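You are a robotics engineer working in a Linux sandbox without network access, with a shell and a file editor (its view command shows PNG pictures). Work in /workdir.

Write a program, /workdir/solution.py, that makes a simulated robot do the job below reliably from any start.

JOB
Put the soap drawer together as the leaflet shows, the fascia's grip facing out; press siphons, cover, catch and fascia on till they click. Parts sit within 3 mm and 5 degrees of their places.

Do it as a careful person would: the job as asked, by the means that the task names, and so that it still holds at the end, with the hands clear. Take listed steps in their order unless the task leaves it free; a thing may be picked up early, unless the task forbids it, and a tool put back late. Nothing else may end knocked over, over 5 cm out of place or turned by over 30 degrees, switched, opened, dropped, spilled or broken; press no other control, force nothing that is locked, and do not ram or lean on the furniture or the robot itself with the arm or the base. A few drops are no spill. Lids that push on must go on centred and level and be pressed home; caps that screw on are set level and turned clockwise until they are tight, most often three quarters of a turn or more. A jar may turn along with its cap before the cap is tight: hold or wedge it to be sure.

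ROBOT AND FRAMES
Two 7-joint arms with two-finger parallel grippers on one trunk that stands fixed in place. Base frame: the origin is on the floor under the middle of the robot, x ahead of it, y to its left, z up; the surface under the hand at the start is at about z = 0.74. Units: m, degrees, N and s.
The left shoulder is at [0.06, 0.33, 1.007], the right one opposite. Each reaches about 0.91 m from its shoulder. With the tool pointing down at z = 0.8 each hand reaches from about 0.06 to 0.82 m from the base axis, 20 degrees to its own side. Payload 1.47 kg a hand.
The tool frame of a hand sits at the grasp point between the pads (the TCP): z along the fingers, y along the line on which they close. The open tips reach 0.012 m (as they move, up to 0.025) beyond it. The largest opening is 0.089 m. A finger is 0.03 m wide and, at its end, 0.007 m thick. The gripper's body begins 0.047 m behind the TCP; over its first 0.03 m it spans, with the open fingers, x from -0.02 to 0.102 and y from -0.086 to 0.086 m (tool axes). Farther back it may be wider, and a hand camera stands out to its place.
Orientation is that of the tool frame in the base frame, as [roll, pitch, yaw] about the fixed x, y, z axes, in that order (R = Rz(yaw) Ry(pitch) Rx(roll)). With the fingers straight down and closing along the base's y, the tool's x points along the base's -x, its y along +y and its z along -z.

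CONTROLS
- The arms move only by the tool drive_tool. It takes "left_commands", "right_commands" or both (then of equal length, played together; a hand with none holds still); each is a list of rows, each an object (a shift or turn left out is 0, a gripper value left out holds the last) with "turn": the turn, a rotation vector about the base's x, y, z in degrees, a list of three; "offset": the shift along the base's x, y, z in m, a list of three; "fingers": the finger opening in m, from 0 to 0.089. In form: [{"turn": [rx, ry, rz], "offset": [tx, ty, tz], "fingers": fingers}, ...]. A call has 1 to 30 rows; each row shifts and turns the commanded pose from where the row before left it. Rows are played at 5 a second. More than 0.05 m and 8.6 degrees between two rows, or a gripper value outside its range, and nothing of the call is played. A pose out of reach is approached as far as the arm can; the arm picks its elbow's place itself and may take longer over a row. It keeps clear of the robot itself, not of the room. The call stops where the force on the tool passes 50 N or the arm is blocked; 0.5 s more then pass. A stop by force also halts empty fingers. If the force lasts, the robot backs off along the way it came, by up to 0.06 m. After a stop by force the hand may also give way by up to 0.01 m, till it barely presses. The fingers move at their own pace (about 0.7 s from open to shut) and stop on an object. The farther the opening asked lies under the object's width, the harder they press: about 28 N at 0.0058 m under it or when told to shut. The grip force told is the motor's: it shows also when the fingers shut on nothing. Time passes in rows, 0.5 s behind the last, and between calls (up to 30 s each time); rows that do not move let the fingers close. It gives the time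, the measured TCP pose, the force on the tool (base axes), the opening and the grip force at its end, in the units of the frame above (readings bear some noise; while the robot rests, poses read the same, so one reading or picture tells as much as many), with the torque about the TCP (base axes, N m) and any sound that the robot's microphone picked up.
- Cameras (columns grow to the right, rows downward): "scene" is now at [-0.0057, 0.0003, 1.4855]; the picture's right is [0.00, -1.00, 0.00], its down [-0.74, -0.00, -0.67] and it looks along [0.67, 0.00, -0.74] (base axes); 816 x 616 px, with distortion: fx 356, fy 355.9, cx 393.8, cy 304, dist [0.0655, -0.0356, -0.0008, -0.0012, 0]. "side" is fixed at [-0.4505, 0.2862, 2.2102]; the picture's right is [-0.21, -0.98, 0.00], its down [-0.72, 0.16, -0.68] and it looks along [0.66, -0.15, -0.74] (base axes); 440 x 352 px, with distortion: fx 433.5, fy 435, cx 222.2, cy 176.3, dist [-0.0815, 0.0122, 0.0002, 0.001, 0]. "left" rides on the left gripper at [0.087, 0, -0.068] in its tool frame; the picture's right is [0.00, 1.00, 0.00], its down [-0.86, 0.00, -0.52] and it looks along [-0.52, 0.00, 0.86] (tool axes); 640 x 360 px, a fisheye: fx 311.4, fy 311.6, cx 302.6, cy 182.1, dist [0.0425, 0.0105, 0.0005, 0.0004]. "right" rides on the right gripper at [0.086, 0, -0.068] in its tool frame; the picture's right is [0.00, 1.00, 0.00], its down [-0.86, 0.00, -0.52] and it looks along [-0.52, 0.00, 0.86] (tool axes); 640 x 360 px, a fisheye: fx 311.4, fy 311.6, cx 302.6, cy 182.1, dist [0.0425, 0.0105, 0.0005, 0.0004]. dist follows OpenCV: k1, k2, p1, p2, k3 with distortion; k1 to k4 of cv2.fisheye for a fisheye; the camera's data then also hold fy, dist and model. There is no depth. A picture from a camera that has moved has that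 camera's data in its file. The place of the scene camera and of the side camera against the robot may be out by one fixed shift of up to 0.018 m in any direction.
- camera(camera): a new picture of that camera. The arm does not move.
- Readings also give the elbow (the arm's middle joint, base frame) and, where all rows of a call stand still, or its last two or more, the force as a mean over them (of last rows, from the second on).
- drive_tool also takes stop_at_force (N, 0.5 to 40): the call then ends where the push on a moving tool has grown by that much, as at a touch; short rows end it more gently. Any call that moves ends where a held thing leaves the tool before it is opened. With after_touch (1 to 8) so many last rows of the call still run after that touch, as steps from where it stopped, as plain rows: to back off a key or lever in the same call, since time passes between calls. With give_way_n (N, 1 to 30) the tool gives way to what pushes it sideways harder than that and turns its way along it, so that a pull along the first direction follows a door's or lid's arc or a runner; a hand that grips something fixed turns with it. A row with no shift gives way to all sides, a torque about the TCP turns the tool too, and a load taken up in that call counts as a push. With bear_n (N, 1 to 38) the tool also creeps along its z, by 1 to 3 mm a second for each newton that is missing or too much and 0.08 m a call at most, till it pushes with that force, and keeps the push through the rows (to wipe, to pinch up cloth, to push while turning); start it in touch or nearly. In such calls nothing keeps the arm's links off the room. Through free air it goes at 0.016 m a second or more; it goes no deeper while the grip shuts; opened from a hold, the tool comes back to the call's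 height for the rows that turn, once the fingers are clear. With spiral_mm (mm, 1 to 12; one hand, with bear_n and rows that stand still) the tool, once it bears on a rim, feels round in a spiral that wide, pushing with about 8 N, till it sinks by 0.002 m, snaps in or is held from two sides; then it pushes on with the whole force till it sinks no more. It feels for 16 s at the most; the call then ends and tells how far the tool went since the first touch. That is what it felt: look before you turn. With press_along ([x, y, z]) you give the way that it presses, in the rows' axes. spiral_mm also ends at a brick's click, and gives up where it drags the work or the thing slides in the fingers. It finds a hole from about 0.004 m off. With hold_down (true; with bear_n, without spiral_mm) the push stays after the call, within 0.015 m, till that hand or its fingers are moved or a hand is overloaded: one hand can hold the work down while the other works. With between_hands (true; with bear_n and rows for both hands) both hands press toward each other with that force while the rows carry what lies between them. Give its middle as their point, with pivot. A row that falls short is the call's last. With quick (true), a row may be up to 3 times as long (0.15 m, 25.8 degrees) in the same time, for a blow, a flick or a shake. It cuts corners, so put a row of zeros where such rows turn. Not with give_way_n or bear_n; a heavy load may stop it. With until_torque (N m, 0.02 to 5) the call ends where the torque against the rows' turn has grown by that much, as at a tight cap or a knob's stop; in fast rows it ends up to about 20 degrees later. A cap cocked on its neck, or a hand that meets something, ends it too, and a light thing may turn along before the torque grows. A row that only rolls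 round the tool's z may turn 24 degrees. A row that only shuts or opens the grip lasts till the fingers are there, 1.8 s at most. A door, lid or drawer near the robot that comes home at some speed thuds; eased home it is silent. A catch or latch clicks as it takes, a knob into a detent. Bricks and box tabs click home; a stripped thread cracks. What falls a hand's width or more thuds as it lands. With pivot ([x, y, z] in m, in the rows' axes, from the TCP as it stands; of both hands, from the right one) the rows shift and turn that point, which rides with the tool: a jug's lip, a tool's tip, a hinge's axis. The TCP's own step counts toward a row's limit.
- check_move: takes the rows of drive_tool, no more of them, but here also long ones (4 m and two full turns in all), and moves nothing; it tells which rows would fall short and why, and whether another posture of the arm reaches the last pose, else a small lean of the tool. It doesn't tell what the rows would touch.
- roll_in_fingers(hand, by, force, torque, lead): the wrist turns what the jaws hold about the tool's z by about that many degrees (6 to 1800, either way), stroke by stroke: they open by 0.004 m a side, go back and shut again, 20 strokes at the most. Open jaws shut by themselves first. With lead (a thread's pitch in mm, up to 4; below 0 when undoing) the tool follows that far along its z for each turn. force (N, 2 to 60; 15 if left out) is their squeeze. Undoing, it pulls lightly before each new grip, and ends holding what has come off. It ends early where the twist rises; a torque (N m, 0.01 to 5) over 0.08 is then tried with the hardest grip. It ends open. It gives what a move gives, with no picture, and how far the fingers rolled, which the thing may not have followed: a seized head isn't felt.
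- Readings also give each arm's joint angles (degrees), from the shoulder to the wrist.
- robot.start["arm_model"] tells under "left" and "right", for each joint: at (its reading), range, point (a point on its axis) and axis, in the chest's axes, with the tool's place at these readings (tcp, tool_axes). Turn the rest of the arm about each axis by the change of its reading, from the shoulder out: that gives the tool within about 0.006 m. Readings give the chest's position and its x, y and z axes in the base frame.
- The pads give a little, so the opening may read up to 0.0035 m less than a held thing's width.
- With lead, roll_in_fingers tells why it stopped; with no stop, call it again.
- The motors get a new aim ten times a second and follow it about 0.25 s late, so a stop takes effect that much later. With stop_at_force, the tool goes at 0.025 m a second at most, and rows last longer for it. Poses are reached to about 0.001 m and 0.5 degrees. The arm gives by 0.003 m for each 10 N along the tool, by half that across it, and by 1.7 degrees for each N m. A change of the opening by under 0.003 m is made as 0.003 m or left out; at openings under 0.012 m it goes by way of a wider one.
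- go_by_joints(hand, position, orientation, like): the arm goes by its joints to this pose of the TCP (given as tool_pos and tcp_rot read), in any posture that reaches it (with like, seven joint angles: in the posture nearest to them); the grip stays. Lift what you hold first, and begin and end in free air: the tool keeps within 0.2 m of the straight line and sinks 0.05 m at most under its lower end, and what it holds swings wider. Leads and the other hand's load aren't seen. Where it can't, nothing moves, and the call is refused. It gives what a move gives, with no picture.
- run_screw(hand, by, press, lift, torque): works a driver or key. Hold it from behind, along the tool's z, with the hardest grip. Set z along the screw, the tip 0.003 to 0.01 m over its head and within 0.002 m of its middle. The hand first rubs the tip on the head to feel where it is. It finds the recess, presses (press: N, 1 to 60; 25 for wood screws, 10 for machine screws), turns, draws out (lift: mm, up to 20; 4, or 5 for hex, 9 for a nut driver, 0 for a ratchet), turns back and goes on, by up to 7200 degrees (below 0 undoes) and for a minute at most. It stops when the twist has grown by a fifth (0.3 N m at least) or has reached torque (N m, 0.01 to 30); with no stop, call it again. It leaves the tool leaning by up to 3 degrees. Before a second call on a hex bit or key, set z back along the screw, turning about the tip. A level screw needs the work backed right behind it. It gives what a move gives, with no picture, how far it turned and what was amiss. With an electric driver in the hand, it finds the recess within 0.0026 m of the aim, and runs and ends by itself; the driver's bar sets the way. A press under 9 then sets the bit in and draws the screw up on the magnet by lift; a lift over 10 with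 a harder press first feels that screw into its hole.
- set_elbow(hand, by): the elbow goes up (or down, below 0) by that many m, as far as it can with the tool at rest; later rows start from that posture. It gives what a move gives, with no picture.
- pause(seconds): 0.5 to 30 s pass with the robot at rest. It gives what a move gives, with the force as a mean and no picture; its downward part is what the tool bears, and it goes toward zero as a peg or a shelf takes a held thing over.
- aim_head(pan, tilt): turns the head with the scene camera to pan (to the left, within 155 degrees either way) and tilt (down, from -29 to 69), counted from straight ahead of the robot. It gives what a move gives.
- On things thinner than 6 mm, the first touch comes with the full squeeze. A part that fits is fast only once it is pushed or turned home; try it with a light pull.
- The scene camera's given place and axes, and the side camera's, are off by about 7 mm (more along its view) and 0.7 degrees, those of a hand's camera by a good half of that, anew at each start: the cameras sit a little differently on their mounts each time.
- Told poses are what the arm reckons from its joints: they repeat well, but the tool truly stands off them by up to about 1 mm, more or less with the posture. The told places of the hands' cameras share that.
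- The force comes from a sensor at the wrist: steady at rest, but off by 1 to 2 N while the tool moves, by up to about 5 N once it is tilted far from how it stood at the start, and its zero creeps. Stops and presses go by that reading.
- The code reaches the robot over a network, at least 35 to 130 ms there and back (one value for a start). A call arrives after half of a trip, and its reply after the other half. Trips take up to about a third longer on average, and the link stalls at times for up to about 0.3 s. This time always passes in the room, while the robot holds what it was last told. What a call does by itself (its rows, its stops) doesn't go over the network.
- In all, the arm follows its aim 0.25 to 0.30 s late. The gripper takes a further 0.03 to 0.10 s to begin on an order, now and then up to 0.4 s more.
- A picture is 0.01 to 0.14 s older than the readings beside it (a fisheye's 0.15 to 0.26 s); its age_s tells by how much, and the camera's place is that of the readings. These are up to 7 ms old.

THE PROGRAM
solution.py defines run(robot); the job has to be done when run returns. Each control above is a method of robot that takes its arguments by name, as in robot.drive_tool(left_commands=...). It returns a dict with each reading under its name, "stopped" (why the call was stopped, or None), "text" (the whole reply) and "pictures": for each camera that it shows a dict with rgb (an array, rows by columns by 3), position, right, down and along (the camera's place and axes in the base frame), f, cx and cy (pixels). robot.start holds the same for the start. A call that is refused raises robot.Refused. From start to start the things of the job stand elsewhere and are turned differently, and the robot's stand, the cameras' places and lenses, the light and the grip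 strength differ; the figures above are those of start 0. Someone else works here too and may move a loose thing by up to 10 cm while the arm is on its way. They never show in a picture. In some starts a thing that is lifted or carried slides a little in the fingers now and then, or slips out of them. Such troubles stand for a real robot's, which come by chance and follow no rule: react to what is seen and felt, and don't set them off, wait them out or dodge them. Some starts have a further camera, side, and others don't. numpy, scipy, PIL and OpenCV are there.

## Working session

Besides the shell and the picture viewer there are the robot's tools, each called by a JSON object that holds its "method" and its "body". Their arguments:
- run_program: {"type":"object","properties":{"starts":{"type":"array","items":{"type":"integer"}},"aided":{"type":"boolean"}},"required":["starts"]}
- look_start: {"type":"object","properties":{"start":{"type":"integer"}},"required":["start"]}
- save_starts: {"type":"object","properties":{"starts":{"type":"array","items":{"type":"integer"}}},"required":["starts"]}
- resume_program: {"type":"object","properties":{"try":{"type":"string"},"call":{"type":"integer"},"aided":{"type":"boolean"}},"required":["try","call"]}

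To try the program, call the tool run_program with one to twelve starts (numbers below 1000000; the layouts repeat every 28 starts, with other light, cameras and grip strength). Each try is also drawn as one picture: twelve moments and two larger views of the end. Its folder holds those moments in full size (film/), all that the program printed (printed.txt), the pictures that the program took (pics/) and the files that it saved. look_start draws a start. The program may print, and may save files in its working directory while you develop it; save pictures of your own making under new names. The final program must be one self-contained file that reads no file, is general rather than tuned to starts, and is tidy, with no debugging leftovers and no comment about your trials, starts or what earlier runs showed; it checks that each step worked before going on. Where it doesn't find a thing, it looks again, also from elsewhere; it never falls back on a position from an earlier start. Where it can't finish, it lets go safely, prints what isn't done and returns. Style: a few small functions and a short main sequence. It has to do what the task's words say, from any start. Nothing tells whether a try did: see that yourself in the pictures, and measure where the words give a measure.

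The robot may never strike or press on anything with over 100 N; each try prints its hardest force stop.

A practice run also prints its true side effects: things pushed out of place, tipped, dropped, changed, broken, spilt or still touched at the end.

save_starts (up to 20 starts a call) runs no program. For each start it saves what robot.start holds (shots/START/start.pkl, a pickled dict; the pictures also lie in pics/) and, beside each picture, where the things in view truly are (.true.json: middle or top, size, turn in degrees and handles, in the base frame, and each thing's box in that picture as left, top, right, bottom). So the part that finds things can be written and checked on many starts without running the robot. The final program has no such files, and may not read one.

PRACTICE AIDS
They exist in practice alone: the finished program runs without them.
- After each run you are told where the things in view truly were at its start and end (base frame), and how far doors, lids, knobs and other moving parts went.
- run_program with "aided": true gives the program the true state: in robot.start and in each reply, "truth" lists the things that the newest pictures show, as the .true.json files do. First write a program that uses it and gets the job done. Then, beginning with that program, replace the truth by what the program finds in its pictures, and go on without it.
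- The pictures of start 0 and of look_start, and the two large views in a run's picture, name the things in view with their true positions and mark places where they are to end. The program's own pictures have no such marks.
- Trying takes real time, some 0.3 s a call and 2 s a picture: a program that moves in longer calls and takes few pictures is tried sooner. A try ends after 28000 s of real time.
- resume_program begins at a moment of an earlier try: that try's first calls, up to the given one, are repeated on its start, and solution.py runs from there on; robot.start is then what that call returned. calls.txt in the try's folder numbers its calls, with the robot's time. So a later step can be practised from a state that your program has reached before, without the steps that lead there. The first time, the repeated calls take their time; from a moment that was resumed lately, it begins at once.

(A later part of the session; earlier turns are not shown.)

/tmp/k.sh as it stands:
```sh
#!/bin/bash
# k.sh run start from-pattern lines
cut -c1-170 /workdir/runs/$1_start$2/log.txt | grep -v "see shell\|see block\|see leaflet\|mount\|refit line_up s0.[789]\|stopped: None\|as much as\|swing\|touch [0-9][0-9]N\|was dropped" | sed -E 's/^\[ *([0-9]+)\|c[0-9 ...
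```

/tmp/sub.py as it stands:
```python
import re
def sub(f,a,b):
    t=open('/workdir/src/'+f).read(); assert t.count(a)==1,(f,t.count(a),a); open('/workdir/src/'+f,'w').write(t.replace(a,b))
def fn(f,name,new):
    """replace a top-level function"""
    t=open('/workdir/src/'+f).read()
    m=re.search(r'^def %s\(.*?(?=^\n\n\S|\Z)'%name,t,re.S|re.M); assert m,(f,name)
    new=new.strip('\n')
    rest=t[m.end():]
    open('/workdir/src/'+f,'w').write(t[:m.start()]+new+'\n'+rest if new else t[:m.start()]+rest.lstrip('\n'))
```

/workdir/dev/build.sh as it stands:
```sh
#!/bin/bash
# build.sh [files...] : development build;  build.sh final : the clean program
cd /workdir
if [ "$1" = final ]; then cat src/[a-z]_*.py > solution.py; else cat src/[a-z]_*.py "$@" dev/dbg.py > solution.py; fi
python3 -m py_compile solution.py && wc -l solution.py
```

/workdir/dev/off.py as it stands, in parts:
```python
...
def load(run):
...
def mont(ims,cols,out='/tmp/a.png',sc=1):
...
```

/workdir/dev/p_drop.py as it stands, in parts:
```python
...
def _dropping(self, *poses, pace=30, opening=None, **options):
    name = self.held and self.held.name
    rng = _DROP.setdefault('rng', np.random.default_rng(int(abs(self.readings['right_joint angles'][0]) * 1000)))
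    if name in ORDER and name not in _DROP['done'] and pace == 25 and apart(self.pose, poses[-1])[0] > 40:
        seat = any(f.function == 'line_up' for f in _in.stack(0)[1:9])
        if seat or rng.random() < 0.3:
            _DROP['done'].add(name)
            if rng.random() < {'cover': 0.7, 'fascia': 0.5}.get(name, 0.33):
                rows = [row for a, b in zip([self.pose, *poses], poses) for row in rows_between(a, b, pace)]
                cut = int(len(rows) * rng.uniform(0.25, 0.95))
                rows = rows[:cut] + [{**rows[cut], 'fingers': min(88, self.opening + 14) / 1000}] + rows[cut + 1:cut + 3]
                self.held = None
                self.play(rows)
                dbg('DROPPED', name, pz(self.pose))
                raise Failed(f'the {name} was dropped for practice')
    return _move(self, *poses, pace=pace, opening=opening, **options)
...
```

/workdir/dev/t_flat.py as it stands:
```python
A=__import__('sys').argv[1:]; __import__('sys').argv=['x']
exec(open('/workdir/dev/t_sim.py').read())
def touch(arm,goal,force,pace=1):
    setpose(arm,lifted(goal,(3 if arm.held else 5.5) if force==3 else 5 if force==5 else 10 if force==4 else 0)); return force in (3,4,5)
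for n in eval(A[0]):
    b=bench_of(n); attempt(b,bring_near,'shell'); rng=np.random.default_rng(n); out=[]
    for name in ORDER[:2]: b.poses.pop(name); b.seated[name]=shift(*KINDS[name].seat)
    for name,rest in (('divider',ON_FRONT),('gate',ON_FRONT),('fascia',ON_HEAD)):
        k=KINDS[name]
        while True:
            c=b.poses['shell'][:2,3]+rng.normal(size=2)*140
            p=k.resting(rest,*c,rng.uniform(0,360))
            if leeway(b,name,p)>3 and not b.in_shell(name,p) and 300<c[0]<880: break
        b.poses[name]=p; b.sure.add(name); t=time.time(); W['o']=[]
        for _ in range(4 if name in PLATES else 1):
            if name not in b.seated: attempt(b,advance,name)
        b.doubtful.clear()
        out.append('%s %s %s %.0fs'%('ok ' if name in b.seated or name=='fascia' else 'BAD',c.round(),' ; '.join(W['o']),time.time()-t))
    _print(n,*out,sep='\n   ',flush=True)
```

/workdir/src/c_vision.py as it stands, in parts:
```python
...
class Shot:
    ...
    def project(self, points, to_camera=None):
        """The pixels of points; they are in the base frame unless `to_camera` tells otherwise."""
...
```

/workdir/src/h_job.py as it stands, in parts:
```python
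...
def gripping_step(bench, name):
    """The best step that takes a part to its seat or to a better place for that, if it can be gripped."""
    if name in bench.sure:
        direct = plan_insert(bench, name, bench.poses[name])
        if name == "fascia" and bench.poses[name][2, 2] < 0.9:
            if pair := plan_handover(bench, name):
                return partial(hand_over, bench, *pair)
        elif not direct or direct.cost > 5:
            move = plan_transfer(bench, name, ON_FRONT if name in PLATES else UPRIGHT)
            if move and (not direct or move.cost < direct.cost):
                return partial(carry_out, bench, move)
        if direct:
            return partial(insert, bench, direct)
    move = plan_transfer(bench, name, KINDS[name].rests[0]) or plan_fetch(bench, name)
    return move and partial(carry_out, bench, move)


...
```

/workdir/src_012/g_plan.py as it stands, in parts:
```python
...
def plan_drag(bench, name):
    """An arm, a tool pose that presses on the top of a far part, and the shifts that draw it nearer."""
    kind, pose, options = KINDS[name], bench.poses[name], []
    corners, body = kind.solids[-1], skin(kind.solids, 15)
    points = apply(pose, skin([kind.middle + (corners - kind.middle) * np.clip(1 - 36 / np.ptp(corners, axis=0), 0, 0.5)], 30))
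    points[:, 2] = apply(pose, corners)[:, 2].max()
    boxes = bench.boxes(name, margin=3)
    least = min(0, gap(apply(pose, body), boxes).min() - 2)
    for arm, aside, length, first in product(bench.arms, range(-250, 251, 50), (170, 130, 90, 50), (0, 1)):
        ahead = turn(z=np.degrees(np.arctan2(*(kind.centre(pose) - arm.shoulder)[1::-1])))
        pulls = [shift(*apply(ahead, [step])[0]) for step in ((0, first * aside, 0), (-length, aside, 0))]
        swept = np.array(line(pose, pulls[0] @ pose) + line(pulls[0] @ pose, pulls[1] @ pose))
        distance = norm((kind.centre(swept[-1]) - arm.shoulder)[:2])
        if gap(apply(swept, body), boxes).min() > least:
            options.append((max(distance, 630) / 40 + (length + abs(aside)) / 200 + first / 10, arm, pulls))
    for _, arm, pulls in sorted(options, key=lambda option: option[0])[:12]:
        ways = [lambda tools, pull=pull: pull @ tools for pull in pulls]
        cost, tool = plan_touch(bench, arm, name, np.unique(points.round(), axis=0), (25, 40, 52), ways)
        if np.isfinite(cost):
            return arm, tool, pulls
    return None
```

```bash
cd /workdir; cat > /tmp/e.py <<'E'
exec(open('/tmp/sub.py').read())
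sub('h_job.py','''        if name == "fascia" and bench.poses[name][2, 2] < 0.9:''','''        if name == "fascia" and abs(bench.poses[name][2, 2]) < 0.9:''')
sub('g_plan.py','''np.unique(points.round(), axis=0), (25, 40, 52), ways)''','''np.unique(points.round(), axis=0), (0, 25, 40, 52), ways)''')
E
python3 /tmp/e.py; cd dev; (timeout 560 python3 - "[2,0,1,14,15,16,17,18]" < t_flat.py > /tmp/f1.txt 2>&1 & timeout 560 python3 - "range(19,28)" < t_flat.py > /tmp/f2.txt 2>&1; wait); cut -c1-200 /tmp/f1.txt /tmp/f2.txt | grep -v "ok .*\] ins [a-z]* . c[0-9.]* lean [0-9>]* w28 g[0-9.]* at([-0-9,]*) [0-9]*s$" | grep -v "^[0-9]*$" | grep -v "MOVE fascia . c[0-9.]* lean [0-9]*>[0-9]* w22"
```

```text
   ok  [342. 467.] DRAG divider [99. 48.] ; MOVE divider l c4.8 lean 15>15 w28 g0.4 at(620,485) ; ins divider l c2.4 lean 45>45 w28 g1.1 at(414,271) 13s
   ok  [438. 205.] DRAG gate [ 13. -57.] ; ins gate l c2.1 lean 35>55 w28 g0.9 at(446,384) 6s
   ok  [538. 206.] MOVE gate l c10.1 lean 58>58 w28 g1.4 at(530,385) ; ins gate l c5.8 lean 28>62 w28 g0.7 at(452,7) 10s
   ok  [381.  91.] MOVE divider l c3.2 lean 15>15 w28 g0.4 at(320,167) ; ins divider r c2.1 lean 45>45 w28 g1.1 at(382,-135) 7s
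   ok  [667. 253.] DRAG divider [ 23. -53.] ; ins divider l c3.7 lean 35>55 w28 g0.9 at(532,345) 4s
   ok  [398. 232.] MOVE gate r c4.9 lean 15>15 w28 g0.4 at(320,167) ; ins gate l c1.6 lean 15>75 w28 g0.4 at(570,142) 8s
   ok  [687. 182.] MOVE divider l c4.7 lean 15>15 w28 g0.4 at(380,137) ; ins divider l c2.7 lean 35>55 w28 g0.9 at(558,-16) 10s
   ok  [647. 142.] MOVE gate l c11.7 lean 15>15 w59 g7.9 at(350,-185) ; ins gate r c2.2 lean 28>62 w28 g0.7 at(469,64) 6s
   ok  [448.  84.] MOVE divider l c9.7 lean 35>35 w21 g6.1 at(320,197) ; ins divider l c2.4 lean 35>55 w28 g0.9 at(481,0) 6s
   ok  [ 561. -163.] MOVE gate r c9.8 lean 28>28 w28 g5.2 at(345,90) ; ins gate l c2.6 lean 28>62 w28 g0.7 at(497,-116) 8s
   ok  [400. 259.] MOVE divider l c15.3 lean 35>35 w21 g6.1 at(367,360) ; MOVE divider l c7.7 lean 58>58 w28 g1.4 at(457,390) ; ins divider l c3.4 lean 58>32 w28 g1.4 at(415,43) 13s
   ok  [322. -36.] MOVE gate l c6.4 lean 15>15 w28 g0.4 at(315,-90) ; ins gate r c2.3 lean 35>55 w28 g0.9 at(500,123) 11s
   ok  [423. 143.] MOVE gate l c3.4 lean 15>15 w28 g0.4 at(375,120) ; ins gate l c2.3 lean 35>55 w28 g0.9 at(536,-6) 8s
   ok  [352.   7.] MOVE gate r c3.3 lean 15>15 w28 g0.4 at(320,43) ; ins gate l c1.9 lean 28>62 w28 g0.7 at(559,-57) 9s
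   ok  [669.  48.] MOVE divider l c4.6 lean 15>15 w28 g0.4 at(513,180) ; ins divider l c2.6 lean 45>45 w28 g1.1 at(477,59) 8s
   ok  [ 686. -105.] MOVE divider r c5.8 lean 15>15 w28 g0.4 at(345,-180) ; ins divider r c2.3 lean 35>55 w28 g0.9 at(512,-82) 6s
   ok  [787.  39.] DRAG gate [ -61. -255.] ; MOVE gate r c6.2 lean 58>58 w28 g1.4 at(427,-120) ; ins gate r c1.5 lean 15>75 w28 g0.4 at(654,-32) 10s
   ok  [716. 109.] MOVE divider r c10.6 lean 35>35 w21 g6.1 at(315,150) ; ins divider r c2.2 lean 35>55 w28 g0.9 at(487,-25) 6s
```

```bash
cd /workdir/dev; cat t_reg.py; (timeout 570 python3 - 0 fascia,divider,cover < t_reg.py > /tmp/r0.txt 2>&1 & timeout 570 python3 - 1 fascia,divider,cover < t_reg.py > /tmp/r1.txt 2>&1; wait); tail -n 15 /tmp/r0.txt /tmp/r1.txt | cut -c1-170
```

```text
"""recognition from single close shots without a known pose, against the truth"""
exec(open('/workdir/dev/off.py').read())
R={}
for d in sorted(glob.glob('/workdir/runs/012_*'))[int(sys.argv[1])::2]:
    S=load(d); n=int(d.split('start')[1])
    for i,s in enumerate(S):
        if s.tag not in('locate',): continue
        for name in (sys.argv[2:] or ORDER):
            k=KINDS[name]; T=true_pose(name,s.log['truth'])
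            if T is None or name in s.log['seated'] or name not in s.log['poses']: continue
            c=k.centre(T); tl=apply(inv(s.tool),[c])[0]
            if norm(tl[:2])>25: continue
            b=Bench(FakeRobot(start_of(n))); b.poses=dict(s.log['poses']); b.seated=dict(s.log['seated']); b.poses.pop(name)
            f=recognise(b,name,[s],around(c+np.random.default_rng(i).normal(0,20,3),120+k.size/2))
            f=[o for o in f if o.score>f[0].score-0.18]
            ok=[norm(k.centre(o.pose)-c)<3.5 and abs(abs(o.pose[2,2])-abs(T[2,2]))<0.2 for o in f]
            R.setdefault(name,[]).append('-' if not f else 'Y' if ok[0] else 'y' if any(ok) else 'N')
            if not f or not ok[0]: print(n,i,name,[(round(o.support,2),round(o.score,2),round(o.pose[2,2]),round(norm(k.centre(o.pose)-c))) for o in f[:3]],flush=True)
print({k:''.join(v) for k,v in R.items()})
==> /tmp/r0.txt <==
Traceback (most recent call last):
  File "<stdin>", line 9, in <module>
KeyError: 'fascia,divider,cover'

==> /tmp/r1.txt <==
Traceback (most recent call last):
  File "<stdin>", line 9, in <module>
KeyError: 'fascia,divider,cover'
```

```bash
cd /workdir/dev; (timeout 570 python3 - 0 < t_reg.py > /tmp/r0.txt 2>&1 & timeout 570 python3 - 1 < t_reg.py > /tmp/r1.txt 2>&1; wait); tail -n 15 /tmp/r0.txt /tmp/r1.txt | cut -c1-270
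```

```text
==> /tmp/r0.txt <==
58 14 green siphon [(np.float64(0.86), np.float64(0.86), 0, 4)]
58 38 gate []
58 56 gate []
65 32 gate [(np.float64(0.25), np.float64(0.55), 1, 6)]
{'green siphon': 'YYNYYYYYYYYYYY', 'blue siphon': 'YYYYYYYYYYYYYYY', 'divider': 'YYYYYY', 'gate': 'Y--YNYYYYY', 'cover': 'YYYYYY', 'catch': 'YYYYYYYYYYYYY', 'fascia': 'YYYYYYYYYYYY'}

==> /tmp/r1.txt <==
60 55 catch [(np.float64(0.67), np.float64(0.67), 0, 1), (np.float64(0.66), np.float64(0.66), 0, 1), (np.float64(0.62), np.float64(0.62), 1, 1)]
63 33 gate [(np.float64(0.24), np.float64(0.54), 1, 5)]
63 54 fascia [(np.float64(0.63), np.float64(0.63), 1, 8), (np.float64(0.63), np.float64(0.63), 1, 8)]
67 29 gate [(np.float64(0.26), np.float64(0.56), 1, 4)]
73 34 gate [(np.float64(0.26), np.float64(0.56), 1, 5)]
{'green siphon': 'YYYYYYYYYYYYYY', 'blue siphon': 'YYYYYYYYYYYYYYYY', 'divider': 'YYYYYY', 'gate': 'YYYYYNYNYYNYY', 'cover': 'YYYYYYYYYYY', 'catch': 'YYYYYYYyYYYYYYYY', 'fascia': 'YYYYYYNYYYYYYYYY'}
```

```bash
cd /workdir; sed -i "s/{'cover': 0.7, 'fascia': 0.5}.get(name, 0.33)/{'cover': 0.5, 'fascia': 0.5, 'gate': 0.55, 'divider': 0.55}.get(name, 0.25)/" dev/p_drop.py; grep -q PATIENCE dev/p_drop.py || echo "PATIENCE = 900" >> dev/p_drop.py; bash dev/build.sh dev/p_drop.py; rm -rf src_016; cp -r src src_016
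```

```text
1927 solution.py
```

{"method": "run_program", "body": {"starts": [108,109,110,111,112,113,114,115,116,117], "aided": true}}

```text
start 108: the program ran to its end; ended at 1146 s after 645 calls; force stops 0; side effects: none; picture: runs/016_start108/film.png
truly, at the start (base frame, m): soap drawer shell middle [0.582, -0.058, 0.766], turned 103.0 degrees; liquid gate middle [0.675, 0.278, 0.778], turned -120.0 degrees; prewash divider middle [0.713, 0.256, 0.778], turned -120.0 degrees; blue siphon middle [0.69, 0.127, 0.75], turned 76.0 degrees; green siphon middle [0.532, -0.281, 0.752], turned 178.0 degrees; softener cover middle [0.418, -0.272, 0.753], turned 152.0 degrees; release catch middle [0.655, -0.262, 0.749], turned -57.0 degrees; drawer fascia middle [0.904, 0.2, 0.751], turned -98.0 degrees; soap drawer leaflet middle [0.865, -0.168, 0.873], turned -85.0 degrees; slotted block middle [0.694, 0.267, 0.749], turned -30.0 degrees
truly, at the end (base frame, m): soap drawer shell middle [0.507, 0.005, 0.766], turned 103.0 degrees; liquid gate middle [0.478, -0.055, 0.778], turned -77.0 degrees; prewash divider middle [0.492, 0.062, 0.778], turned -77.0 degrees; blue siphon middle [0.545, 0.02, 0.767], turned -63.0 degrees; green siphon middle [0.453, -0.001, 0.767], turned -94.0 degrees; softener cover middle [0.546, 0.02, 0.797], turned 103.0 degrees; release catch middle [0.401, -0.012, 0.791], turned 103.0 degrees; drawer fascia middle [0.616, 0.03, 0.782], turned 103.0 degrees
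Trying again, as the green siphon was dropped for practice.
Trying again, as the blue siphon was dropped for practice.
Trying again, as the cover was dropped for practice.
Trying again, as the right hand finds no clear way.
Trying again, as the fascia was dropped for practice.
The soap drawer is together.

start 109: the program ran to its end; ended at 1535 s after 770 calls; force stops 0; side effects: none; picture: runs/016_start109/film.png
truly, at the start (base frame, m): soap drawer shell middle [0.588, -0.006, 0.766], turned -109.0 degrees; liquid gate middle [0.59, 0.255, 0.778], turned -117.0 degrees; prewash divider middle [0.629, 0.235, 0.778], turned -117.0 degrees; blue siphon middle [0.368, 0.084, 0.75], turned -98.0 degrees; green siphon middle [0.476, -0.297, 0.752], turned -167.0 degrees; softener cover middle [0.664, -0.256, 0.753], turned -85.0 degrees; release catch middle [0.659, -0.371, 0.749], turned 96.0 degrees; drawer fascia middle [0.896, 0.195, 0.751], turned 49.0 degrees; slotted block middle [0.609, 0.245, 0.749], turned -27.0 degrees
truly, at the end (base frame, m): soap drawer shell middle [0.537, -0.022, 0.766], turned -110.0 degrees; liquid gate middle [0.594, 0.013, 0.778], turned -110.0 degrees; prewash divider middle [0.519, -0.077, 0.778], turned 70.0 degrees; blue siphon middle [0.497, -0.015, 0.767], turned 14.0 degrees; green siphon middle [0.586, -0.046, 0.767], turned -124.0 degrees; softener cover middle [0.496, -0.014, 0.797], turned 70.0 degrees; release catch middle [0.636, -0.064, 0.791], turned -110.0 degrees; drawer fascia middle [0.432, 0.015, 0.782], turned -110.0 degrees
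Trying again, as the green siphon did not end in its seat.
Trying again, as the divider was dropped for practice.
Trying again, as the cover was dropped for practice.
Trying again, as the fascia was dropped for practice.
Trying again, as the fascia is not where it was.
The soap drawer is together.

start 110: the program ran to its end; ended at 1537 s after 777 calls; force stops 0; side effects: none; picture: runs/016_start110/film.png
truly, at the start (base frame, m): soap drawer shell middle [0.594, -0.002, 0.766], turned -168.0 degrees; liquid gate middle [0.63, 0.245, 0.778], turned -69.0 degrees; prewash divider middle [0.671, 0.261, 0.778], turned -69.0 degrees; blue siphon middle [0.805, 0.125, 0.75], turned -120.0 degrees; green siphon middle [0.415, -0.031, 0.752], turned -22.0 degrees; softener cover middle [0.558, -0.319, 0.753], turned 52.0 degrees; release catch middle [0.571, -0.22, 0.749], turned -101.0 degrees; drawer fascia middle [0.782, 0.289, 0.751], turned 104.0 degrees; soap drawer leaflet middle [0.832, -0.168, 0.873], turned -93.0 degrees
truly, at the end (base frame, m): soap drawer shell middle [0.596, -0.002, 0.766], turned -168.0 degrees; liquid gate middle [0.437, 0.003, 0.743], turned -17.0 degrees; prewash divider middle [0.54, -0.016, 0.778], turned -168.0 degrees; blue siphon middle [0.582, 0.035, 0.767], turned 115.0 degrees; green siphon middle [0.602, -0.056, 0.767], turned 111.0 degrees; softener cover middle [0.558, -0.319, 0.753], turned 52.0 degrees; release catch middle [0.571, -0.22, 0.749], turned -101.0 degrees; drawer fascia middle [0.782, 0.289, 0.751], turned 104.0 degrees; slotted block middle [0.651, 0.253, 0.749], turned 21.0 degrees; soap drawer leaflet middle [0.832, -0.168, 0.873], turned -93.0 degrees
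Trying again, as the blue siphon slipped out of the fingers.
Trying again, as the blue siphon slipped out of the fingers.
Trying again, as the gate was dropped for practice.
Trying again, as the fingers missed the gate.
Trying again, as the fingers missed the gate.
Trying again, as the gate slipped out of the fingers.
Trying again, as the fingers missed the gate.
Trying again, as the fingers missed the gate.
Trying again, as the fingers missed the gate.
Trying again, as the gate slipped out of the fingers.
Trying again, as the fingers missed the gate.
Trying again, as the fingers missed the gate.
Trying again, as the fingers missed the gate.
Stopping, as the gate could not be put in place.
Not home: gate, cover, catch, fascia

start 111: the program ran to its end; ended at 1135 s after 589 calls; force stops 0; side effects: none; picture: runs/016_start111/film.png
truly, at the start (base frame, m): soap drawer shell middle [0.626, -0.004, 0.766], turned -85.0 degrees; liquid gate middle [0.555, 0.272, 0.778], turned -92.0 degrees; prewash divider middle [0.599, 0.27, 0.778], turned -92.0 degrees; blue siphon middle [0.594, 0.364, 0.75], turned 147.0 degrees; green siphon middle [0.7, -0.217, 0.752], turned -174.0 degrees; softener cover middle [0.341, -0.081, 0.753], turned 138.0 degrees; release catch middle [0.68, -0.316, 0.749], turned -116.0 degrees; drawer fascia middle [0.846, 0.336, 0.751], turned -76.0 degrees; slotted block middle [0.577, 0.271, 0.749], turned -2.0 degrees
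truly, at the end (base frame, m): soap drawer shell middle [0.545, 0.009, 0.766], turned -145.0 degrees; liquid gate middle [0.612, 0.005, 0.778], turned -145.0 degrees; prewash divider middle [0.499, -0.026, 0.778], turned 35.0 degrees; blue siphon middle [0.517, 0.038, 0.767], turned 50.0 degrees; green siphon middle [0.572, -0.038, 0.767], turned -130.0 degrees; softener cover middle [0.516, 0.04, 0.797], turned -145.0 degrees; release catch middle [0.602, -0.082, 0.791], turned -145.0 degrees; drawer fascia middle [0.481, 0.1, 0.782], turned -145.0 degrees; slotted block middle [0.577, 0.271, 0.749], turned -2.0 degrees
Trying again, as the divider was dropped for practice.
Trying again, as the fascia was dropped for practice.
The soap drawer is together.

start 112: the program ran to its end; ended at 1402 s after 784 calls; force stops 0; side effects: none; picture: runs/016_start112/film.png
truly, at the start (base frame, m): soap drawer shell middle [0.674, 0.087, 0.766], turned 92.0 degrees; liquid gate middle [0.599, 0.267, 0.778], turned -97.0 degrees; prewash divider middle [0.642, 0.262, 0.778], turned -97.0 degrees; blue siphon middle [0.543, -0.101, 0.75], turned 121.0 degrees; green siphon middle [0.587, -0.224, 0.752], turned 93.0 degrees; softener cover middle [0.73, -0.239, 0.753], turned -70.0 degrees; release catch middle [0.628, -0.114, 0.749], turned -177.0 degrees; drawer fascia middle [0.84, 0.292, 0.751], turned 91.0 degrees; slotted block middle [0.62, 0.264, 0.749], turned -7.0 degrees
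truly, at the end (base frame, m): soap drawer shell middle [0.501, 0.069, 0.766], turned 91.0 degrees; liquid gate middle [0.46, 0.016, 0.778], turned -89.0 degrees; prewash divider middle [0.498, 0.128, 0.778], turned -89.0 degrees; blue siphon middle [0.541, 0.076, 0.767], turned 139.0 degrees; green siphon middle [0.447, 0.075, 0.767], turned -100.0 degrees; softener cover middle [0.542, 0.076, 0.797], turned 91.0 degrees; release catch middle [0.394, 0.074, 0.791], turned -89.0 degrees; drawer fascia middle [0.612, 0.071, 0.782], turned 91.0 degrees; slotted block middle [0.62, 0.264, 0.749], turned -7.0 degrees
Trying again, as the blue siphon slipped out of the fingers.
Trying again, as the blue siphon slipped out of the fingers.
Trying again, as the blue siphon was dropped for practice.
Trying again, as the blue siphon slipped out of the fingers.
Trying again, as the divider slipped out of the fingers.
Trying again, as the cover was dropped for practice.
Trying again, as the fascia slipped out of the fingers.
The soap drawer is together.

start 113: the program ran to its end; ended at 1363 s after 566 calls; force stops 0; side effects: none; picture: runs/016_start113/film.png
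truly, at the start (base frame, m): soap drawer shell middle [0.695, 0.05, 0.766], turned -150.0 degrees; liquid gate middle [0.542, 0.285, 0.778], turned -60.0 degrees; prewash divider middle [0.58, 0.307, 0.778], turned -60.0 degrees; blue siphon middle [0.72, 0.388, 0.75], turned -27.0 degrees; green siphon middle [0.694, -0.229, 0.752], turned 177.0 degrees; softener cover middle [0.574, -0.219, 0.753], turned -118.0 degrees; release catch middle [0.477, 0.043, 0.749], turned 16.0 degrees; drawer fascia middle [0.908, 0.33, 0.751], turned -21.0 degrees
truly, at the end (base frame, m): soap drawer shell middle [0.417, -0.078, 0.766], turned -118.0 degrees; liquid gate middle [0.542, 0.285, 0.778], turned -60.0 degrees; prewash divider middle [0.523, 0.235, 0.763], turned -177.0 degrees; blue siphon middle [0.379, -0.065, 0.767], turned 81.0 degrees; green siphon middle [0.462, -0.109, 0.767], turned -137.0 degrees; softener cover middle [0.574, -0.219, 0.753], turned -118.0 degrees; release catch middle [0.477, 0.043, 0.749], turned 16.0 degrees; drawer fascia middle [0.908, 0.33, 0.751], turned -21.0 degrees; slotted block middle [0.561, 0.296, 0.749], turned 30.0 degrees
Trying again, as the divider was dropped for practice.
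Stopping, as the divider could not be put in place.
Not home: divider, gate, cover, catch, fascia

start 114: the program ran to its end; ended at 1182 s after 640 calls; force stops 0; side effects: none; picture: runs/016_start114/film.png
truly, at the start (base frame, m): soap drawer shell middle [0.648, -0.031, 0.766], turned -86.0 degrees; liquid gate middle [0.656, 0.279, 0.778], turned -99.0 degrees; prewash divider middle [0.699, 0.272, 0.778], turned -99.0 degrees; blue siphon middle [0.447, 0.137, 0.75], turned 97.0 degrees; green siphon middle [0.609, -0.234, 0.752], turned 138.0 degrees; softener cover middle [0.402, 0.04, 0.753], turned 37.0 degrees; release catch middle [0.52, -0.226, 0.749], turned -70.0 degrees; drawer fascia middle [0.639, 0.151, 0.751], turned -164.0 degrees; slotted block middle [0.677, 0.275, 0.749], turned -9.0 degrees
truly, at the end (base frame, m): soap drawer shell middle [0.416, 0.329, 0.766], turned -85.0 degrees; liquid gate middle [0.453, 0.384, 0.778], turned -85.0 degrees; prewash divider middle [0.423, 0.271, 0.778], turned -85.0 degrees; blue siphon middle [0.377, 0.319, 0.767], turned 52.0 degrees; green siphon middle [0.47, 0.328, 0.767], turned -169.0 degrees; softener cover middle [0.375, 0.319, 0.797], turned 95.0 degrees; release catch middle [0.523, 0.333, 0.791], turned -84.0 degrees; drawer fascia middle [0.305, 0.318, 0.782], turned -84.0 degrees
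Trying again, as the green siphon was dropped for practice.
Trying again, as the green siphon is not where it was.
Trying again, as the blue siphon was dropped for practice.
Trying again, as the divider was dropped for practice.
Trying again, as the cover was dropped for practice.
The soap drawer is together.

start 115: the program ran to its end; ended at 1488 s after 614 calls; force stops 0; side effects: none; picture: runs/016_start115/film.png
truly, at the start (base frame, m): soap drawer shell middle [0.516, 0.068, 0.766], turned 66.0 degrees; liquid gate middle [0.592, 0.283, 0.778], turned -109.0 degrees; prewash divider middle [0.633, 0.269, 0.778], turned -109.0 degrees; blue siphon middle [0.643, 0.397, 0.75], turned 125.0 degrees; green siphon middle [0.453, -0.18, 0.752], turned -118.0 degrees; softener cover middle [0.622, -0.172, 0.753], turned -69.0 degrees; release catch middle [0.586, -0.332, 0.749], turned -27.0 degrees; drawer fascia middle [0.817, 0.316, 0.751], turned -40.0 degrees; slotted block middle [0.612, 0.276, 0.749], turned -19.0 degrees
truly, at the end (base frame, m): soap drawer shell middle [0.522, 0.068, 0.766], turned 66.0 degrees; liquid gate middle [0.592, 0.284, 0.778], turned -109.0 degrees; prewash divider middle [0.604, 0.215, 0.768], turned -109.0 degrees; blue siphon middle [0.561, 0.057, 0.767], turned -58.0 degrees; green siphon middle [0.475, 0.096, 0.767], turned -99.0 degrees; softener cover middle [0.622, -0.172, 0.753], turned -69.0 degrees; release catch middle [0.586, -0.332, 0.749], turned -27.0 degrees; drawer fascia middle [0.817, 0.316, 0.751], turned -40.0 degrees; slotted block middle [0.613, 0.277, 0.749], turned -19.0 degrees; soap drawer leaflet middle [0.916, -0.015, 0.873], turned -90.0 degrees
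Trying again, as the blue siphon is not where it was.
Trying again, as the divider was dropped for practice.
Trying again, as the shell is not where it was.
Trying again, as there is no way to take the divider.
Trying again, as the divider was not felt.
Stopping, as the divider could not be put in place.
Not home: divider, gate, cover, catch, fascia

start 116: the program ran to its end; ended at 1167 s after 795 calls; force stops 0; side effects: none; picture: runs/016_start116/film.png
truly, at the start (base frame, m): soap drawer shell middle [0.519, -0.038, 0.766], turned 152.0 degrees; liquid gate middle [0.578, 0.24, 0.778], turned -111.0 degrees; prewash divider middle [0.619, 0.225, 0.778], turned -111.0 degrees; blue siphon middle [0.736, 0.251, 0.75], turned -22.0 degrees; green siphon middle [0.492, -0.23, 0.752], turned 98.0 degrees; softener cover middle [0.726, -0.109, 0.753], turned -147.0 degrees; release catch middle [0.708, -0.243, 0.749], turned 91.0 degrees; drawer fascia middle [0.768, 0.074, 0.751], turned 67.0 degrees; slotted block middle [0.599, 0.232, 0.749], turned -21.0 degrees
truly, at the end (base frame, m): soap drawer shell middle [0.524, -0.035, 0.766], turned 152.0 degrees; liquid gate middle [0.763, 0.319, 0.743], turned -117.0 degrees; prewash divider middle [0.471, -0.01, 0.778], turned 152.0 degrees; green siphon middle [0.493, -0.08, 0.767], turned -48.0 degrees; softener cover middle [0.726, -0.109, 0.753], turned -147.0 degrees; release catch middle [0.708, -0.243, 0.749], turned 91.0 degrees; drawer fascia middle [0.768, 0.074, 0.751], turned 67.0 degrees
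Trying again, as the blue siphon slipped out of the fingers.
Trying again, as the gate was dropped for practice.
Trying again, as the fingers missed the gate.
Trying again, as the fingers missed the gate.
Trying again, as the fingers missed the gate.
Trying again, as the fingers missed the gate.
Trying again, as the left hand finds no clear way.
Trying again, as the left hand finds no clear way.
Trying again, as the left hand finds no clear way.
Trying again, as the left hand finds no clear way.
Trying again, as the left hand finds no clear way.
Trying again, as the left hand finds no clear way.
Trying again, as the left hand finds no clear way.
Trying again, as the left hand finds no clear way.
Trying again, as the left hand finds no clear way.
Trying again, as the left hand finds no clear way.
Trying again, as the left hand finds no clear way.
Trying again, as the left hand finds no clear way.
Trying again, as the left hand finds no clear way.
Trying again, as the left hand finds no clear way.
Trying again, as the left hand finds no clear way.
Stopping, as the gate could not be put in place.
Not home: gate, cover, catch, fascia

start 117: the program ran to its end; ended at 1234 s after 648 calls; force stops 0; side effects: none; picture: runs/016_start117/film.png
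truly, at the start (base frame, m): soap drawer shell middle [0.56, -0.001, 0.766], turned 107.0 degrees; liquid gate middle [0.65, 0.356, 0.778], turned -102.0 degrees; prewash divider middle [0.693, 0.348, 0.778], turned -102.0 degrees; blue siphon middle [0.603, 0.235, 0.75], turned -152.0 degrees; green siphon middle [0.677, -0.313, 0.752], turned 65.0 degrees; softener cover middle [0.539, -0.249, 0.753], turned -132.0 degrees; release catch middle [0.683, -0.188, 0.749], turned 19.0 degrees; drawer fascia middle [0.815, 0.237, 0.751], turned 31.0 degrees; slotted block middle [0.672, 0.352, 0.749], turned -12.0 degrees
truly, at the end (base frame, m): soap drawer shell middle [0.576, 0.001, 0.766], turned 107.0 degrees; liquid gate middle [0.55, -0.061, 0.778], turned 107.0 degrees; prewash divider middle [0.557, 0.056, 0.778], turned -73.0 degrees; blue siphon middle [0.612, 0.018, 0.767], turned 33.0 degrees; green siphon middle [0.522, -0.009, 0.767], turned 13.0 degrees; softener cover middle [0.614, 0.019, 0.797], turned 107.0 degrees; release catch middle [0.471, -0.024, 0.791], turned 107.0 degrees; drawer fascia middle [0.682, 0.033, 0.782], turned 107.0 degrees; slotted block middle [0.672, 0.352, 0.749], turned -12.0 degrees
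Trying again, as the green siphon was dropped for practice.
Trying again, as the blue siphon was dropped for practice.
Trying again, as the divider was dropped for practice.
Trying again, as the cover was dropped for practice.
Trying again, as the fascia was dropped for practice.
The soap drawer is together.
```

```bash
cd /workdir; for s in 110 116; do echo == $s; /tmp/k.sh 016 $s "DROPPED gate" 400 | grep -v "hold \|refit" | cut -c1-140 | head -34; done
```

```text
== 110
727 p54 DROPPED gate (658.3 174.8 158.0 | 173.0 -8.7 -44.5)
754 p57 see gate [] true(707 85 3 y48 t88)
761 p58 see gate [] true(707 85 3 y48 t88)
768 p59 see ANY gate s0.74/0.68 t90 (707.0 86.4 2) y-132 sure true(707 85 3 y48 t88)
790 p60 see ANY gate s0.70/0.70 t90 (706.7 86.5 2) y-132 sure true(707 85 3 y48 t88)
790 p60 DRAG gate left (707.0 87.0 29.3 | 180.0 0.0 -9.4) [0. 0.] [ 8.3 50.3]
821 p60 touch 4N True z 30.7 left 26.4 
827 p61 see gate s0.64/0.94 t90 (714.6 130.2 2) y-131 sure true(715 129 3 y49 t88)
827 p61 MOVE gate l c10.9 lean 15>15 w59 g7.9 at(427,-30)
845 p62 !! Failed: the fingers missed the gate
877 p65 see gate [] true(710 103 3 y64 t88)
884 p66 see gate [] true(710 103 3 y64 t88)
894 p67 see ANY gate s0.70/0.64 t89 (709.0 103.6 2) y-116 sure true(710 103 3 y64 t88)
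894 p67 MOVE gate l c11.2 lean 14>15 w59 g7.9 at(410,35)
929 p68 !! Failed: the fingers missed the gate
960 p71 see gate [] true(711 78 3 y80 t88)
967 p72 see gate [] true(711 78 3 y80 t88)
978 p73 see ANY gate s0.70/0.64 t89 (710.7 78.8 2) y-100 sure true(711 78 3 y80 t88)
978 p73 DRAG gate left (711.0 79.0 29.3 | 180.0 -0.0 -8.9) [0. 0.] [ 8.7 50.2]
1009 p73 touch 4N True z 30.9 left 26.6 
1016 p74 see gate s0.75/1.05 t89 (718.9 121.6 2) y-99 sure true(720 121 3 y81 t88)
1016 p74 MOVE gate l c6.4 lean 14>15 w59 g3.4 at(427,-30)
1047 p75 touch 3N True z 25.4 left 3.7 
1053 p76 see gate s0.69/0.99 t90 (411.2 0.6 3) y-150 sure true(411 -1 3 y30 t88)
1053 p76 INSERT gate r c1.8 lean 28>62 w28 g0.7 at(657,-32)
1073 p77 touch 3N True z 27.3 left 4.2 SNAP
1080 p77 !! Failed: the gate slipped out of the fingers (419.7 589.5 240.2 | 179.9 -0.1 0.1) (482.7 21.4 164.6 | -169.7 -22.8 -107.9)
1099 p80 see gate s0.73/0.73 t90 (447.2 7.6 3) y157 sure true(446 6 3 y-23 t88)
1110 p81 see gate s0.61/0.91 t90 (446.0 8.1 3) y157 sure true(446 6 3 y-23 t88)
1110 p81 MOVE gate l c4.8 lean 58>58 w28 g1.4 at(393,-30)
1134 p82 touch 3N True z 29.6 left 9.5 
1136 p82 !! Failed: the fingers missed the gate
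1161 p85 see gate s0.70/0.70 t90 (449.5 9.7 3) y157 sure true(449 8 3 y-23 t88)
1175 p86 see gate s0.67/0.97 t90 (449.8 9.7 3) y157 sure true(449 8 3 y-23 t88)
== 116
510 p39 DROPPED gate (596.4 87.9 164.4 | 179.7 0.0 66.4)
535 p42 see gate s0.71/0.71 t90 (674.6 123.7 3) y93 sure true(673 123 3 y-88 t88)
542 p43 see gate s0.69/0.99 t90 (674.9 123.8 3) y92 sure true(673 123 3 y-88 t88)
542 p43 MOVE gate r c6.5 lean 58>58 w28 g1.4 at(350,65)
569 p44 touch 3N True z 31.4 left 11.3 SNAP
571 p44 !! Failed: the fingers missed the gate
609 p47 see gate s0.80/0.80 t90 (680.4 123.5 3) y93 sure true(679 123 3 y-88 t88)
616 p48 see gate s0.76/1.06 t90 (680.4 123.5 3) y92 sure true(679 123 3 y-88 t88)
616 p48 MOVE gate r c6.6 lean 58>58 w28 g1.4 at(350,65)
641 p49 touch 3N True z 31.4 left 11.3 SNAP
643 p49 !! Failed: the fingers missed the gate
680 p52 see gate s0.78/0.78 t90 (686.0 120.8 3) y92 sure true(684 121 3 y-88 t88)
687 p53 see gate s0.70/1.00 t90 (686.1 121.1 3) y92 sure true(684 121 3 y-88 t88)
687 p53 MOVE gate r c6.5 lean 58>58 w28 g1.4 at(350,65)
713 p54 touch 3N True z 31.4 left 11.3 SNAP
715 p54 !! Failed: the fingers missed the gate
752 p57 see gate s0.78/0.78 t90 (690.3 120.3 3) y92 sure true(688 121 3 y-89 t88)
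759 p58 see gate s0.70/1.00 t90 (690.4 120.6 3) y92 sure true(688 121 3 y-89 t88)
759 p58 DRAG gate left (690.0 121.0 30.3 | 180.0 -0.0 -11.6) [ 78.9 237.2] [ -6.5 265.6]
768 p58 touch 4N True z 31.0 left 25.7 
782 p59 see gate [] sure true(732 245 3 y-93 t88)
789 p60 see gate s0.75/0.75 t90 (733.9 245.7 3) y87 sure true(732 245 3 y-93 t88)
801 p61 see gate s0.71/1.01 t90 (733.6 246.0 3) y87 sure true(732 245 3 y-93 t88)
801 p61 DRAG gate left (734.0 246.0 30.3 | -180.0 0.0 127.1) [0. 0.] [-37.2 105.4]
813 p61 touch 4N True z 24.3 left 19.0 
821 p62 see gate s0.72/0.72 t90 (767.5 335.4 3) y66 sure true(766 335 3 y-116 t88)
828 p63 see gate s0.74/1.04 t90 (767.6 335.1 3) y65 sure true(766 335 3 y-116 t88)
828 p63 MOVE gate l c6.4 lean 58>58 w28 g1.4 at(577,360)
843 p64 touch 3N True z 30.0 left 9.9 
845 p64 !! Failed: the fingers missed the gate
871 p66 cannot follow left (738.3 334.9 83.5 | -179.9 20.0 -30.4) [ -15.9 26.9 -29.9 82.5 -166.4 -74.3 133.1]
871 p66 cannot follow left (738.3 334.9 83.5 | -179.9 20.0 -30.4) [ -15.9 26.9 -29.9 82.5 -166.4 -74.3 133.1]
871 p66 cannot follow left (738.3 334.9 83.5 | -179.9 20.0 -30.4) [ -15.9 26.9 -29.9 82.5 -166.4 -74.3 133.1]
871 p66 cannot follow left (738.3 334.9 83.5 | -179.9 20.0 -30.4) [ -15.9 26.9 -29.9 82.5 -166.4 -74.3 133.1]
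```

```bash
cd /workdir; for s in 109 110 111 112 114 117; do echo == $s; /tmp/k.sh 016 $s "(DROPPED (gate|div)|divider slipped)" 900 | grep -A2 "\(MOVE\|INSERT\) \(gate\|divider\).*lean [1-9]" | grep -v "^--\|refit\|see " | cut -c1-140 | tail -n 24; done
```

```text
== 109
846 p62 INSERT divider l c2.4 lean 28>62 w6 g1.4 at(517,-79)
889 p64 poor hold s0.00
889 p64 poor hold s0.00
== 110
1053 p76 INSERT gate r c1.8 lean 28>62 w28 g0.7 at(657,-32)
1073 p77 touch 3N True z 27.3 left 4.2 SNAP
1080 p77 !! Failed: the gate slipped out of the fingers (419.7 589.5 240.2 | 179.9 -0.1 0.1) (482.7 21.4 164.6 | -169.7 -22.8 -107.9)
1110 p81 MOVE gate l c4.8 lean 58>58 w28 g1.4 at(393,-30)
1134 p82 touch 3N True z 29.6 left 9.5 
1136 p82 !! Failed: the fingers missed the gate
1175 p86 MOVE gate l c5.2 lean 58>58 w28 g1.4 at(393,-30)
1195 p87 touch 3N True z 29.8 left 9.7 
1197 p87 !! Failed: the fingers missed the gate
1236 p91 MOVE gate l c5.2 lean 58>58 w28 g1.4 at(393,-30)
1256 p92 touch 3N True z 29.7 left 9.6 
1258 p92 !! Failed: the fingers missed the gate
1320 p97 INSERT gate r c1.9 lean 28>62 w28 g0.7 at(656,-32)
1330 p98 touch 3N True z 27.5 left 4.4 
1337 p98 !! Failed: the gate slipped out of the fingers (419.6 590.4 239.6 | 179.5 0.4 0.1) (461.3 17.3 175.6 | 172.8 -24.0 -80.0)
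1370 p102 MOVE gate l c4.8 lean 58>58 w28 g1.4 at(393,-30)
1396 p103 touch 3N True z 29.7 left 9.6 
1398 p103 !! Failed: the fingers missed the gate
1437 p107 MOVE gate l c5.2 lean 58>58 w28 g1.4 at(393,-30)
1460 p108 touch 3N True z 29.9 left 9.8 
1462 p108 !! Failed: the fingers missed the gate
1508 p112 MOVE gate l c4.9 lean 58>58 w28 g1.4 at(393,-30)
1532 p113 touch 3N True z 29.4 left 9.3 
1534 p113 !! Failed: the fingers missed the gate
== 111
683 p54 INSERT divider r c2.2 lean 35>55 w28 g0.9 at(496,-25)
700 p55 touch 3N True z 26.6 left 3.5 SNAP
716 p56 hold divider w27.9 s 0.28 d [-0.4 -0.6 1. ] [-0.6 -0.9 0.9] est(495 -26 96 t1) true(496 -25 96 y35 t2)
== 112
== 114
789 p58 INSERT divider l c2.2 lean 45>45 w28 g1.1 at(417,272)
803 p59 touch 3N True z 27.0 left 4.6 
814 p60 poor hold s0.22
== 117
623 p49 INSERT divider l c2.7 lean 28>62 w6 g1.4 at(551,55)
660 p51 poor hold s0.19
660 p51 poor hold s0.17
```

```bash
cd /workdir; for s in 113 115; do echo == $s; /tmp/k.sh 016 $s "DROPPED div" 400 | grep -v "hold \|refit\|see \(gate\|cover\|fascia\|catch\)" | cut -c1-150 | head -30; done
```

```text
== 113
388 p29 DROPPED divider (495.8 -6.0 160.4 | -179.8 0.0 9.5)
407 p32 see divider [] true(523 235 23 y-177 t90)
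419 p33 see divider [] true(523 235 23 y-177 t90)
431 p34 see ANY divider [] true(523 235 23 y-177 t90)
431 p34 SURVEY 90
470 p38 see divider [] true(523 235 23 y-177 t90)
504 p39 see divider [] true(523 235 23 y-177 t90)
512 p40 see divider [] true(523 235 23 y-177 t90)
522 p41 see ANY divider [] true(523 235 23 y-177 t90)
548 p42 see divider [] true(523 235 23 y-177 t90)
559 p43 see divider [] true(523 235 23 y-177 t90)
570 p44 see ANY divider [] true(523 235 23 y-177 t90)
570 p44 SURVEY -90
611 p48 see divider s0.22/0.22 t90 | s0.21/0.21 t90 (537.8 239.0 3) y-172 sure true(523 235 23 y-177 t90)
650 p49 see divider [] true(523 235 23 y-177 t90)
659 p50 see divider [] true(523 235 23 y-177 t90)
665 p51 see ANY divider [] true(523 235 23 y-177 t90)
665 p51 LOCATE failed divider False true(523 235 23 y-177 t90)
665 p51 TIP right (418.0 -183.5 49.4 | -154.0 -38.0 38.5) (653.8 -173.7 67.3 | -139.1 -20.7 67.8) (524.4 50.5 131.1 | 90.0 30.0 90.0)
746 p52 touch 3N True z 49.4 left 3.0 SNAP
750 p52 SURVEY 90
776 p56 see divider [] true(523 235 23 y-177 t90)
811 p57 see divider [] true(523 235 23 y-177 t90)
818 p58 see divider [] true(523 235 23 y-177 t90)
829 p59 see ANY divider [] true(523 235 23 y-177 t90)
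856 p60 see divider [] true(523 235 23 y-177 t90)
867 p61 see divider [] true(523 235 23 y-177 t90)
879 p62 see ANY divider [] true(523 235 23 y-177 t90)
879 p62 SURVEY -90
918 p66 see divider s0.23/0.23 t90 | s0.20/0.20 t90 (537.4 241.4 3) y-171 sure true(523 235 23 y-177 t90)
== 115
446 p35 DROPPED divider (568.5 154.5 159.6 | -179.5 0.2 23.4)
472 p38 see divider [] true(602 213 28 y-109 t80)
479 p39 see divider [] true(602 213 28 y-109 t80)
491 p40 see ANY divider [] true(602 213 28 y-109 t80)
491 p40 SURVEY 90
525 p44 see divider [] true(602 213 28 y-109 t80)
559 p45 see divider [] true(602 213 28 y-109 t80)
566 p46 see divider [] true(602 213 28 y-109 t80)
576 p47 see ANY divider [] true(602 213 28 y-109 t80)
594 p48 see divider [] true(602 213 28 y-109 t80)
607 p49 see divider [] true(602 213 28 y-109 t80)
620 p50 see ANY divider [] true(602 213 28 y-109 t80)
620 p50 SURVEY -90
665 p54 see divider [] true(602 213 28 y-109 t80)
665 p54 LOCATE failed divider False true(602 213 28 y-109 t80)
665 p54 TIP right (505.4 -18.6 49.3 | -157.3 -39.9 33.1) (366.5 -442.3 67.3 | -135.0 0.0 90.0) (366.5 -200.6 119.8 | 90.0 0.0 90.0)
742 p55 touch 3N True z 48.8 left 2.5 
745 p55 SURVEY 90
773 p59 see divider [] true(602 213 28 y-109 t80)
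808 p60 see divider [] true(602 213 28 y-109 t80)
814 p61 see divider [] true(602 213 28 y-109 t80)
824 p62 see ANY divider [] true(602 213 28 y-109 t80)
844 p63 see divider [] true(602 213 28 y-109 t80)
857 p64 see divider [] true(602 213 28 y-109 t80)
870 p65 see ANY divider [] true(602 213 28 y-109 t80)
870 p65 SURVEY -90
914 p69 see divider [] true(602 213 28 y-109 t80)
914 p69 LOCATE failed divider False true(602 213 28 y-109 t80)
914 p69 TIP right (505.9 -15.4 49.3 | -157.4 -40.0 33.0) (366.5 -442.3 67.3 | -135.0 0.0 90.0) (366.5 -200.6 119.8 | 90.0 0.0 90.0)
949 p70 !! Failed: the shell is not where it was
```

```bash
cd /workdir/dev; cat > /tmp/t.py <<'E'
exec(open('/workdir/dev/off.py').read())
ims=[]
def crop(s,c,r=80,sc=2):
    p=s.project(np.array([c]))[0]; x,y=np.clip(p-r,0,np.array([640,360])-2*r).astype(int)
    return cv2.resize(s.rgb[y:y+2*r,x:x+2*r],None,fx=sc,fy=sc,interpolation=cv2.INTER_CUBIC)
for run,c,ids in (('016_start113',(523,235,23),(35,36,45,46)),('016_start115',(602,213,28),(41,42,51,52))):
    S=load(run)
    ims+=[crop(S[i],c,50,3) for i in ids]
S=load('016_start110'); ims+=[crop(S[i],(707,85,3),50,3) for i in (57,58,59,60)]
mont(ims,4)
E
python3 - < /tmp/t.py
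```

```text
(no output)
```

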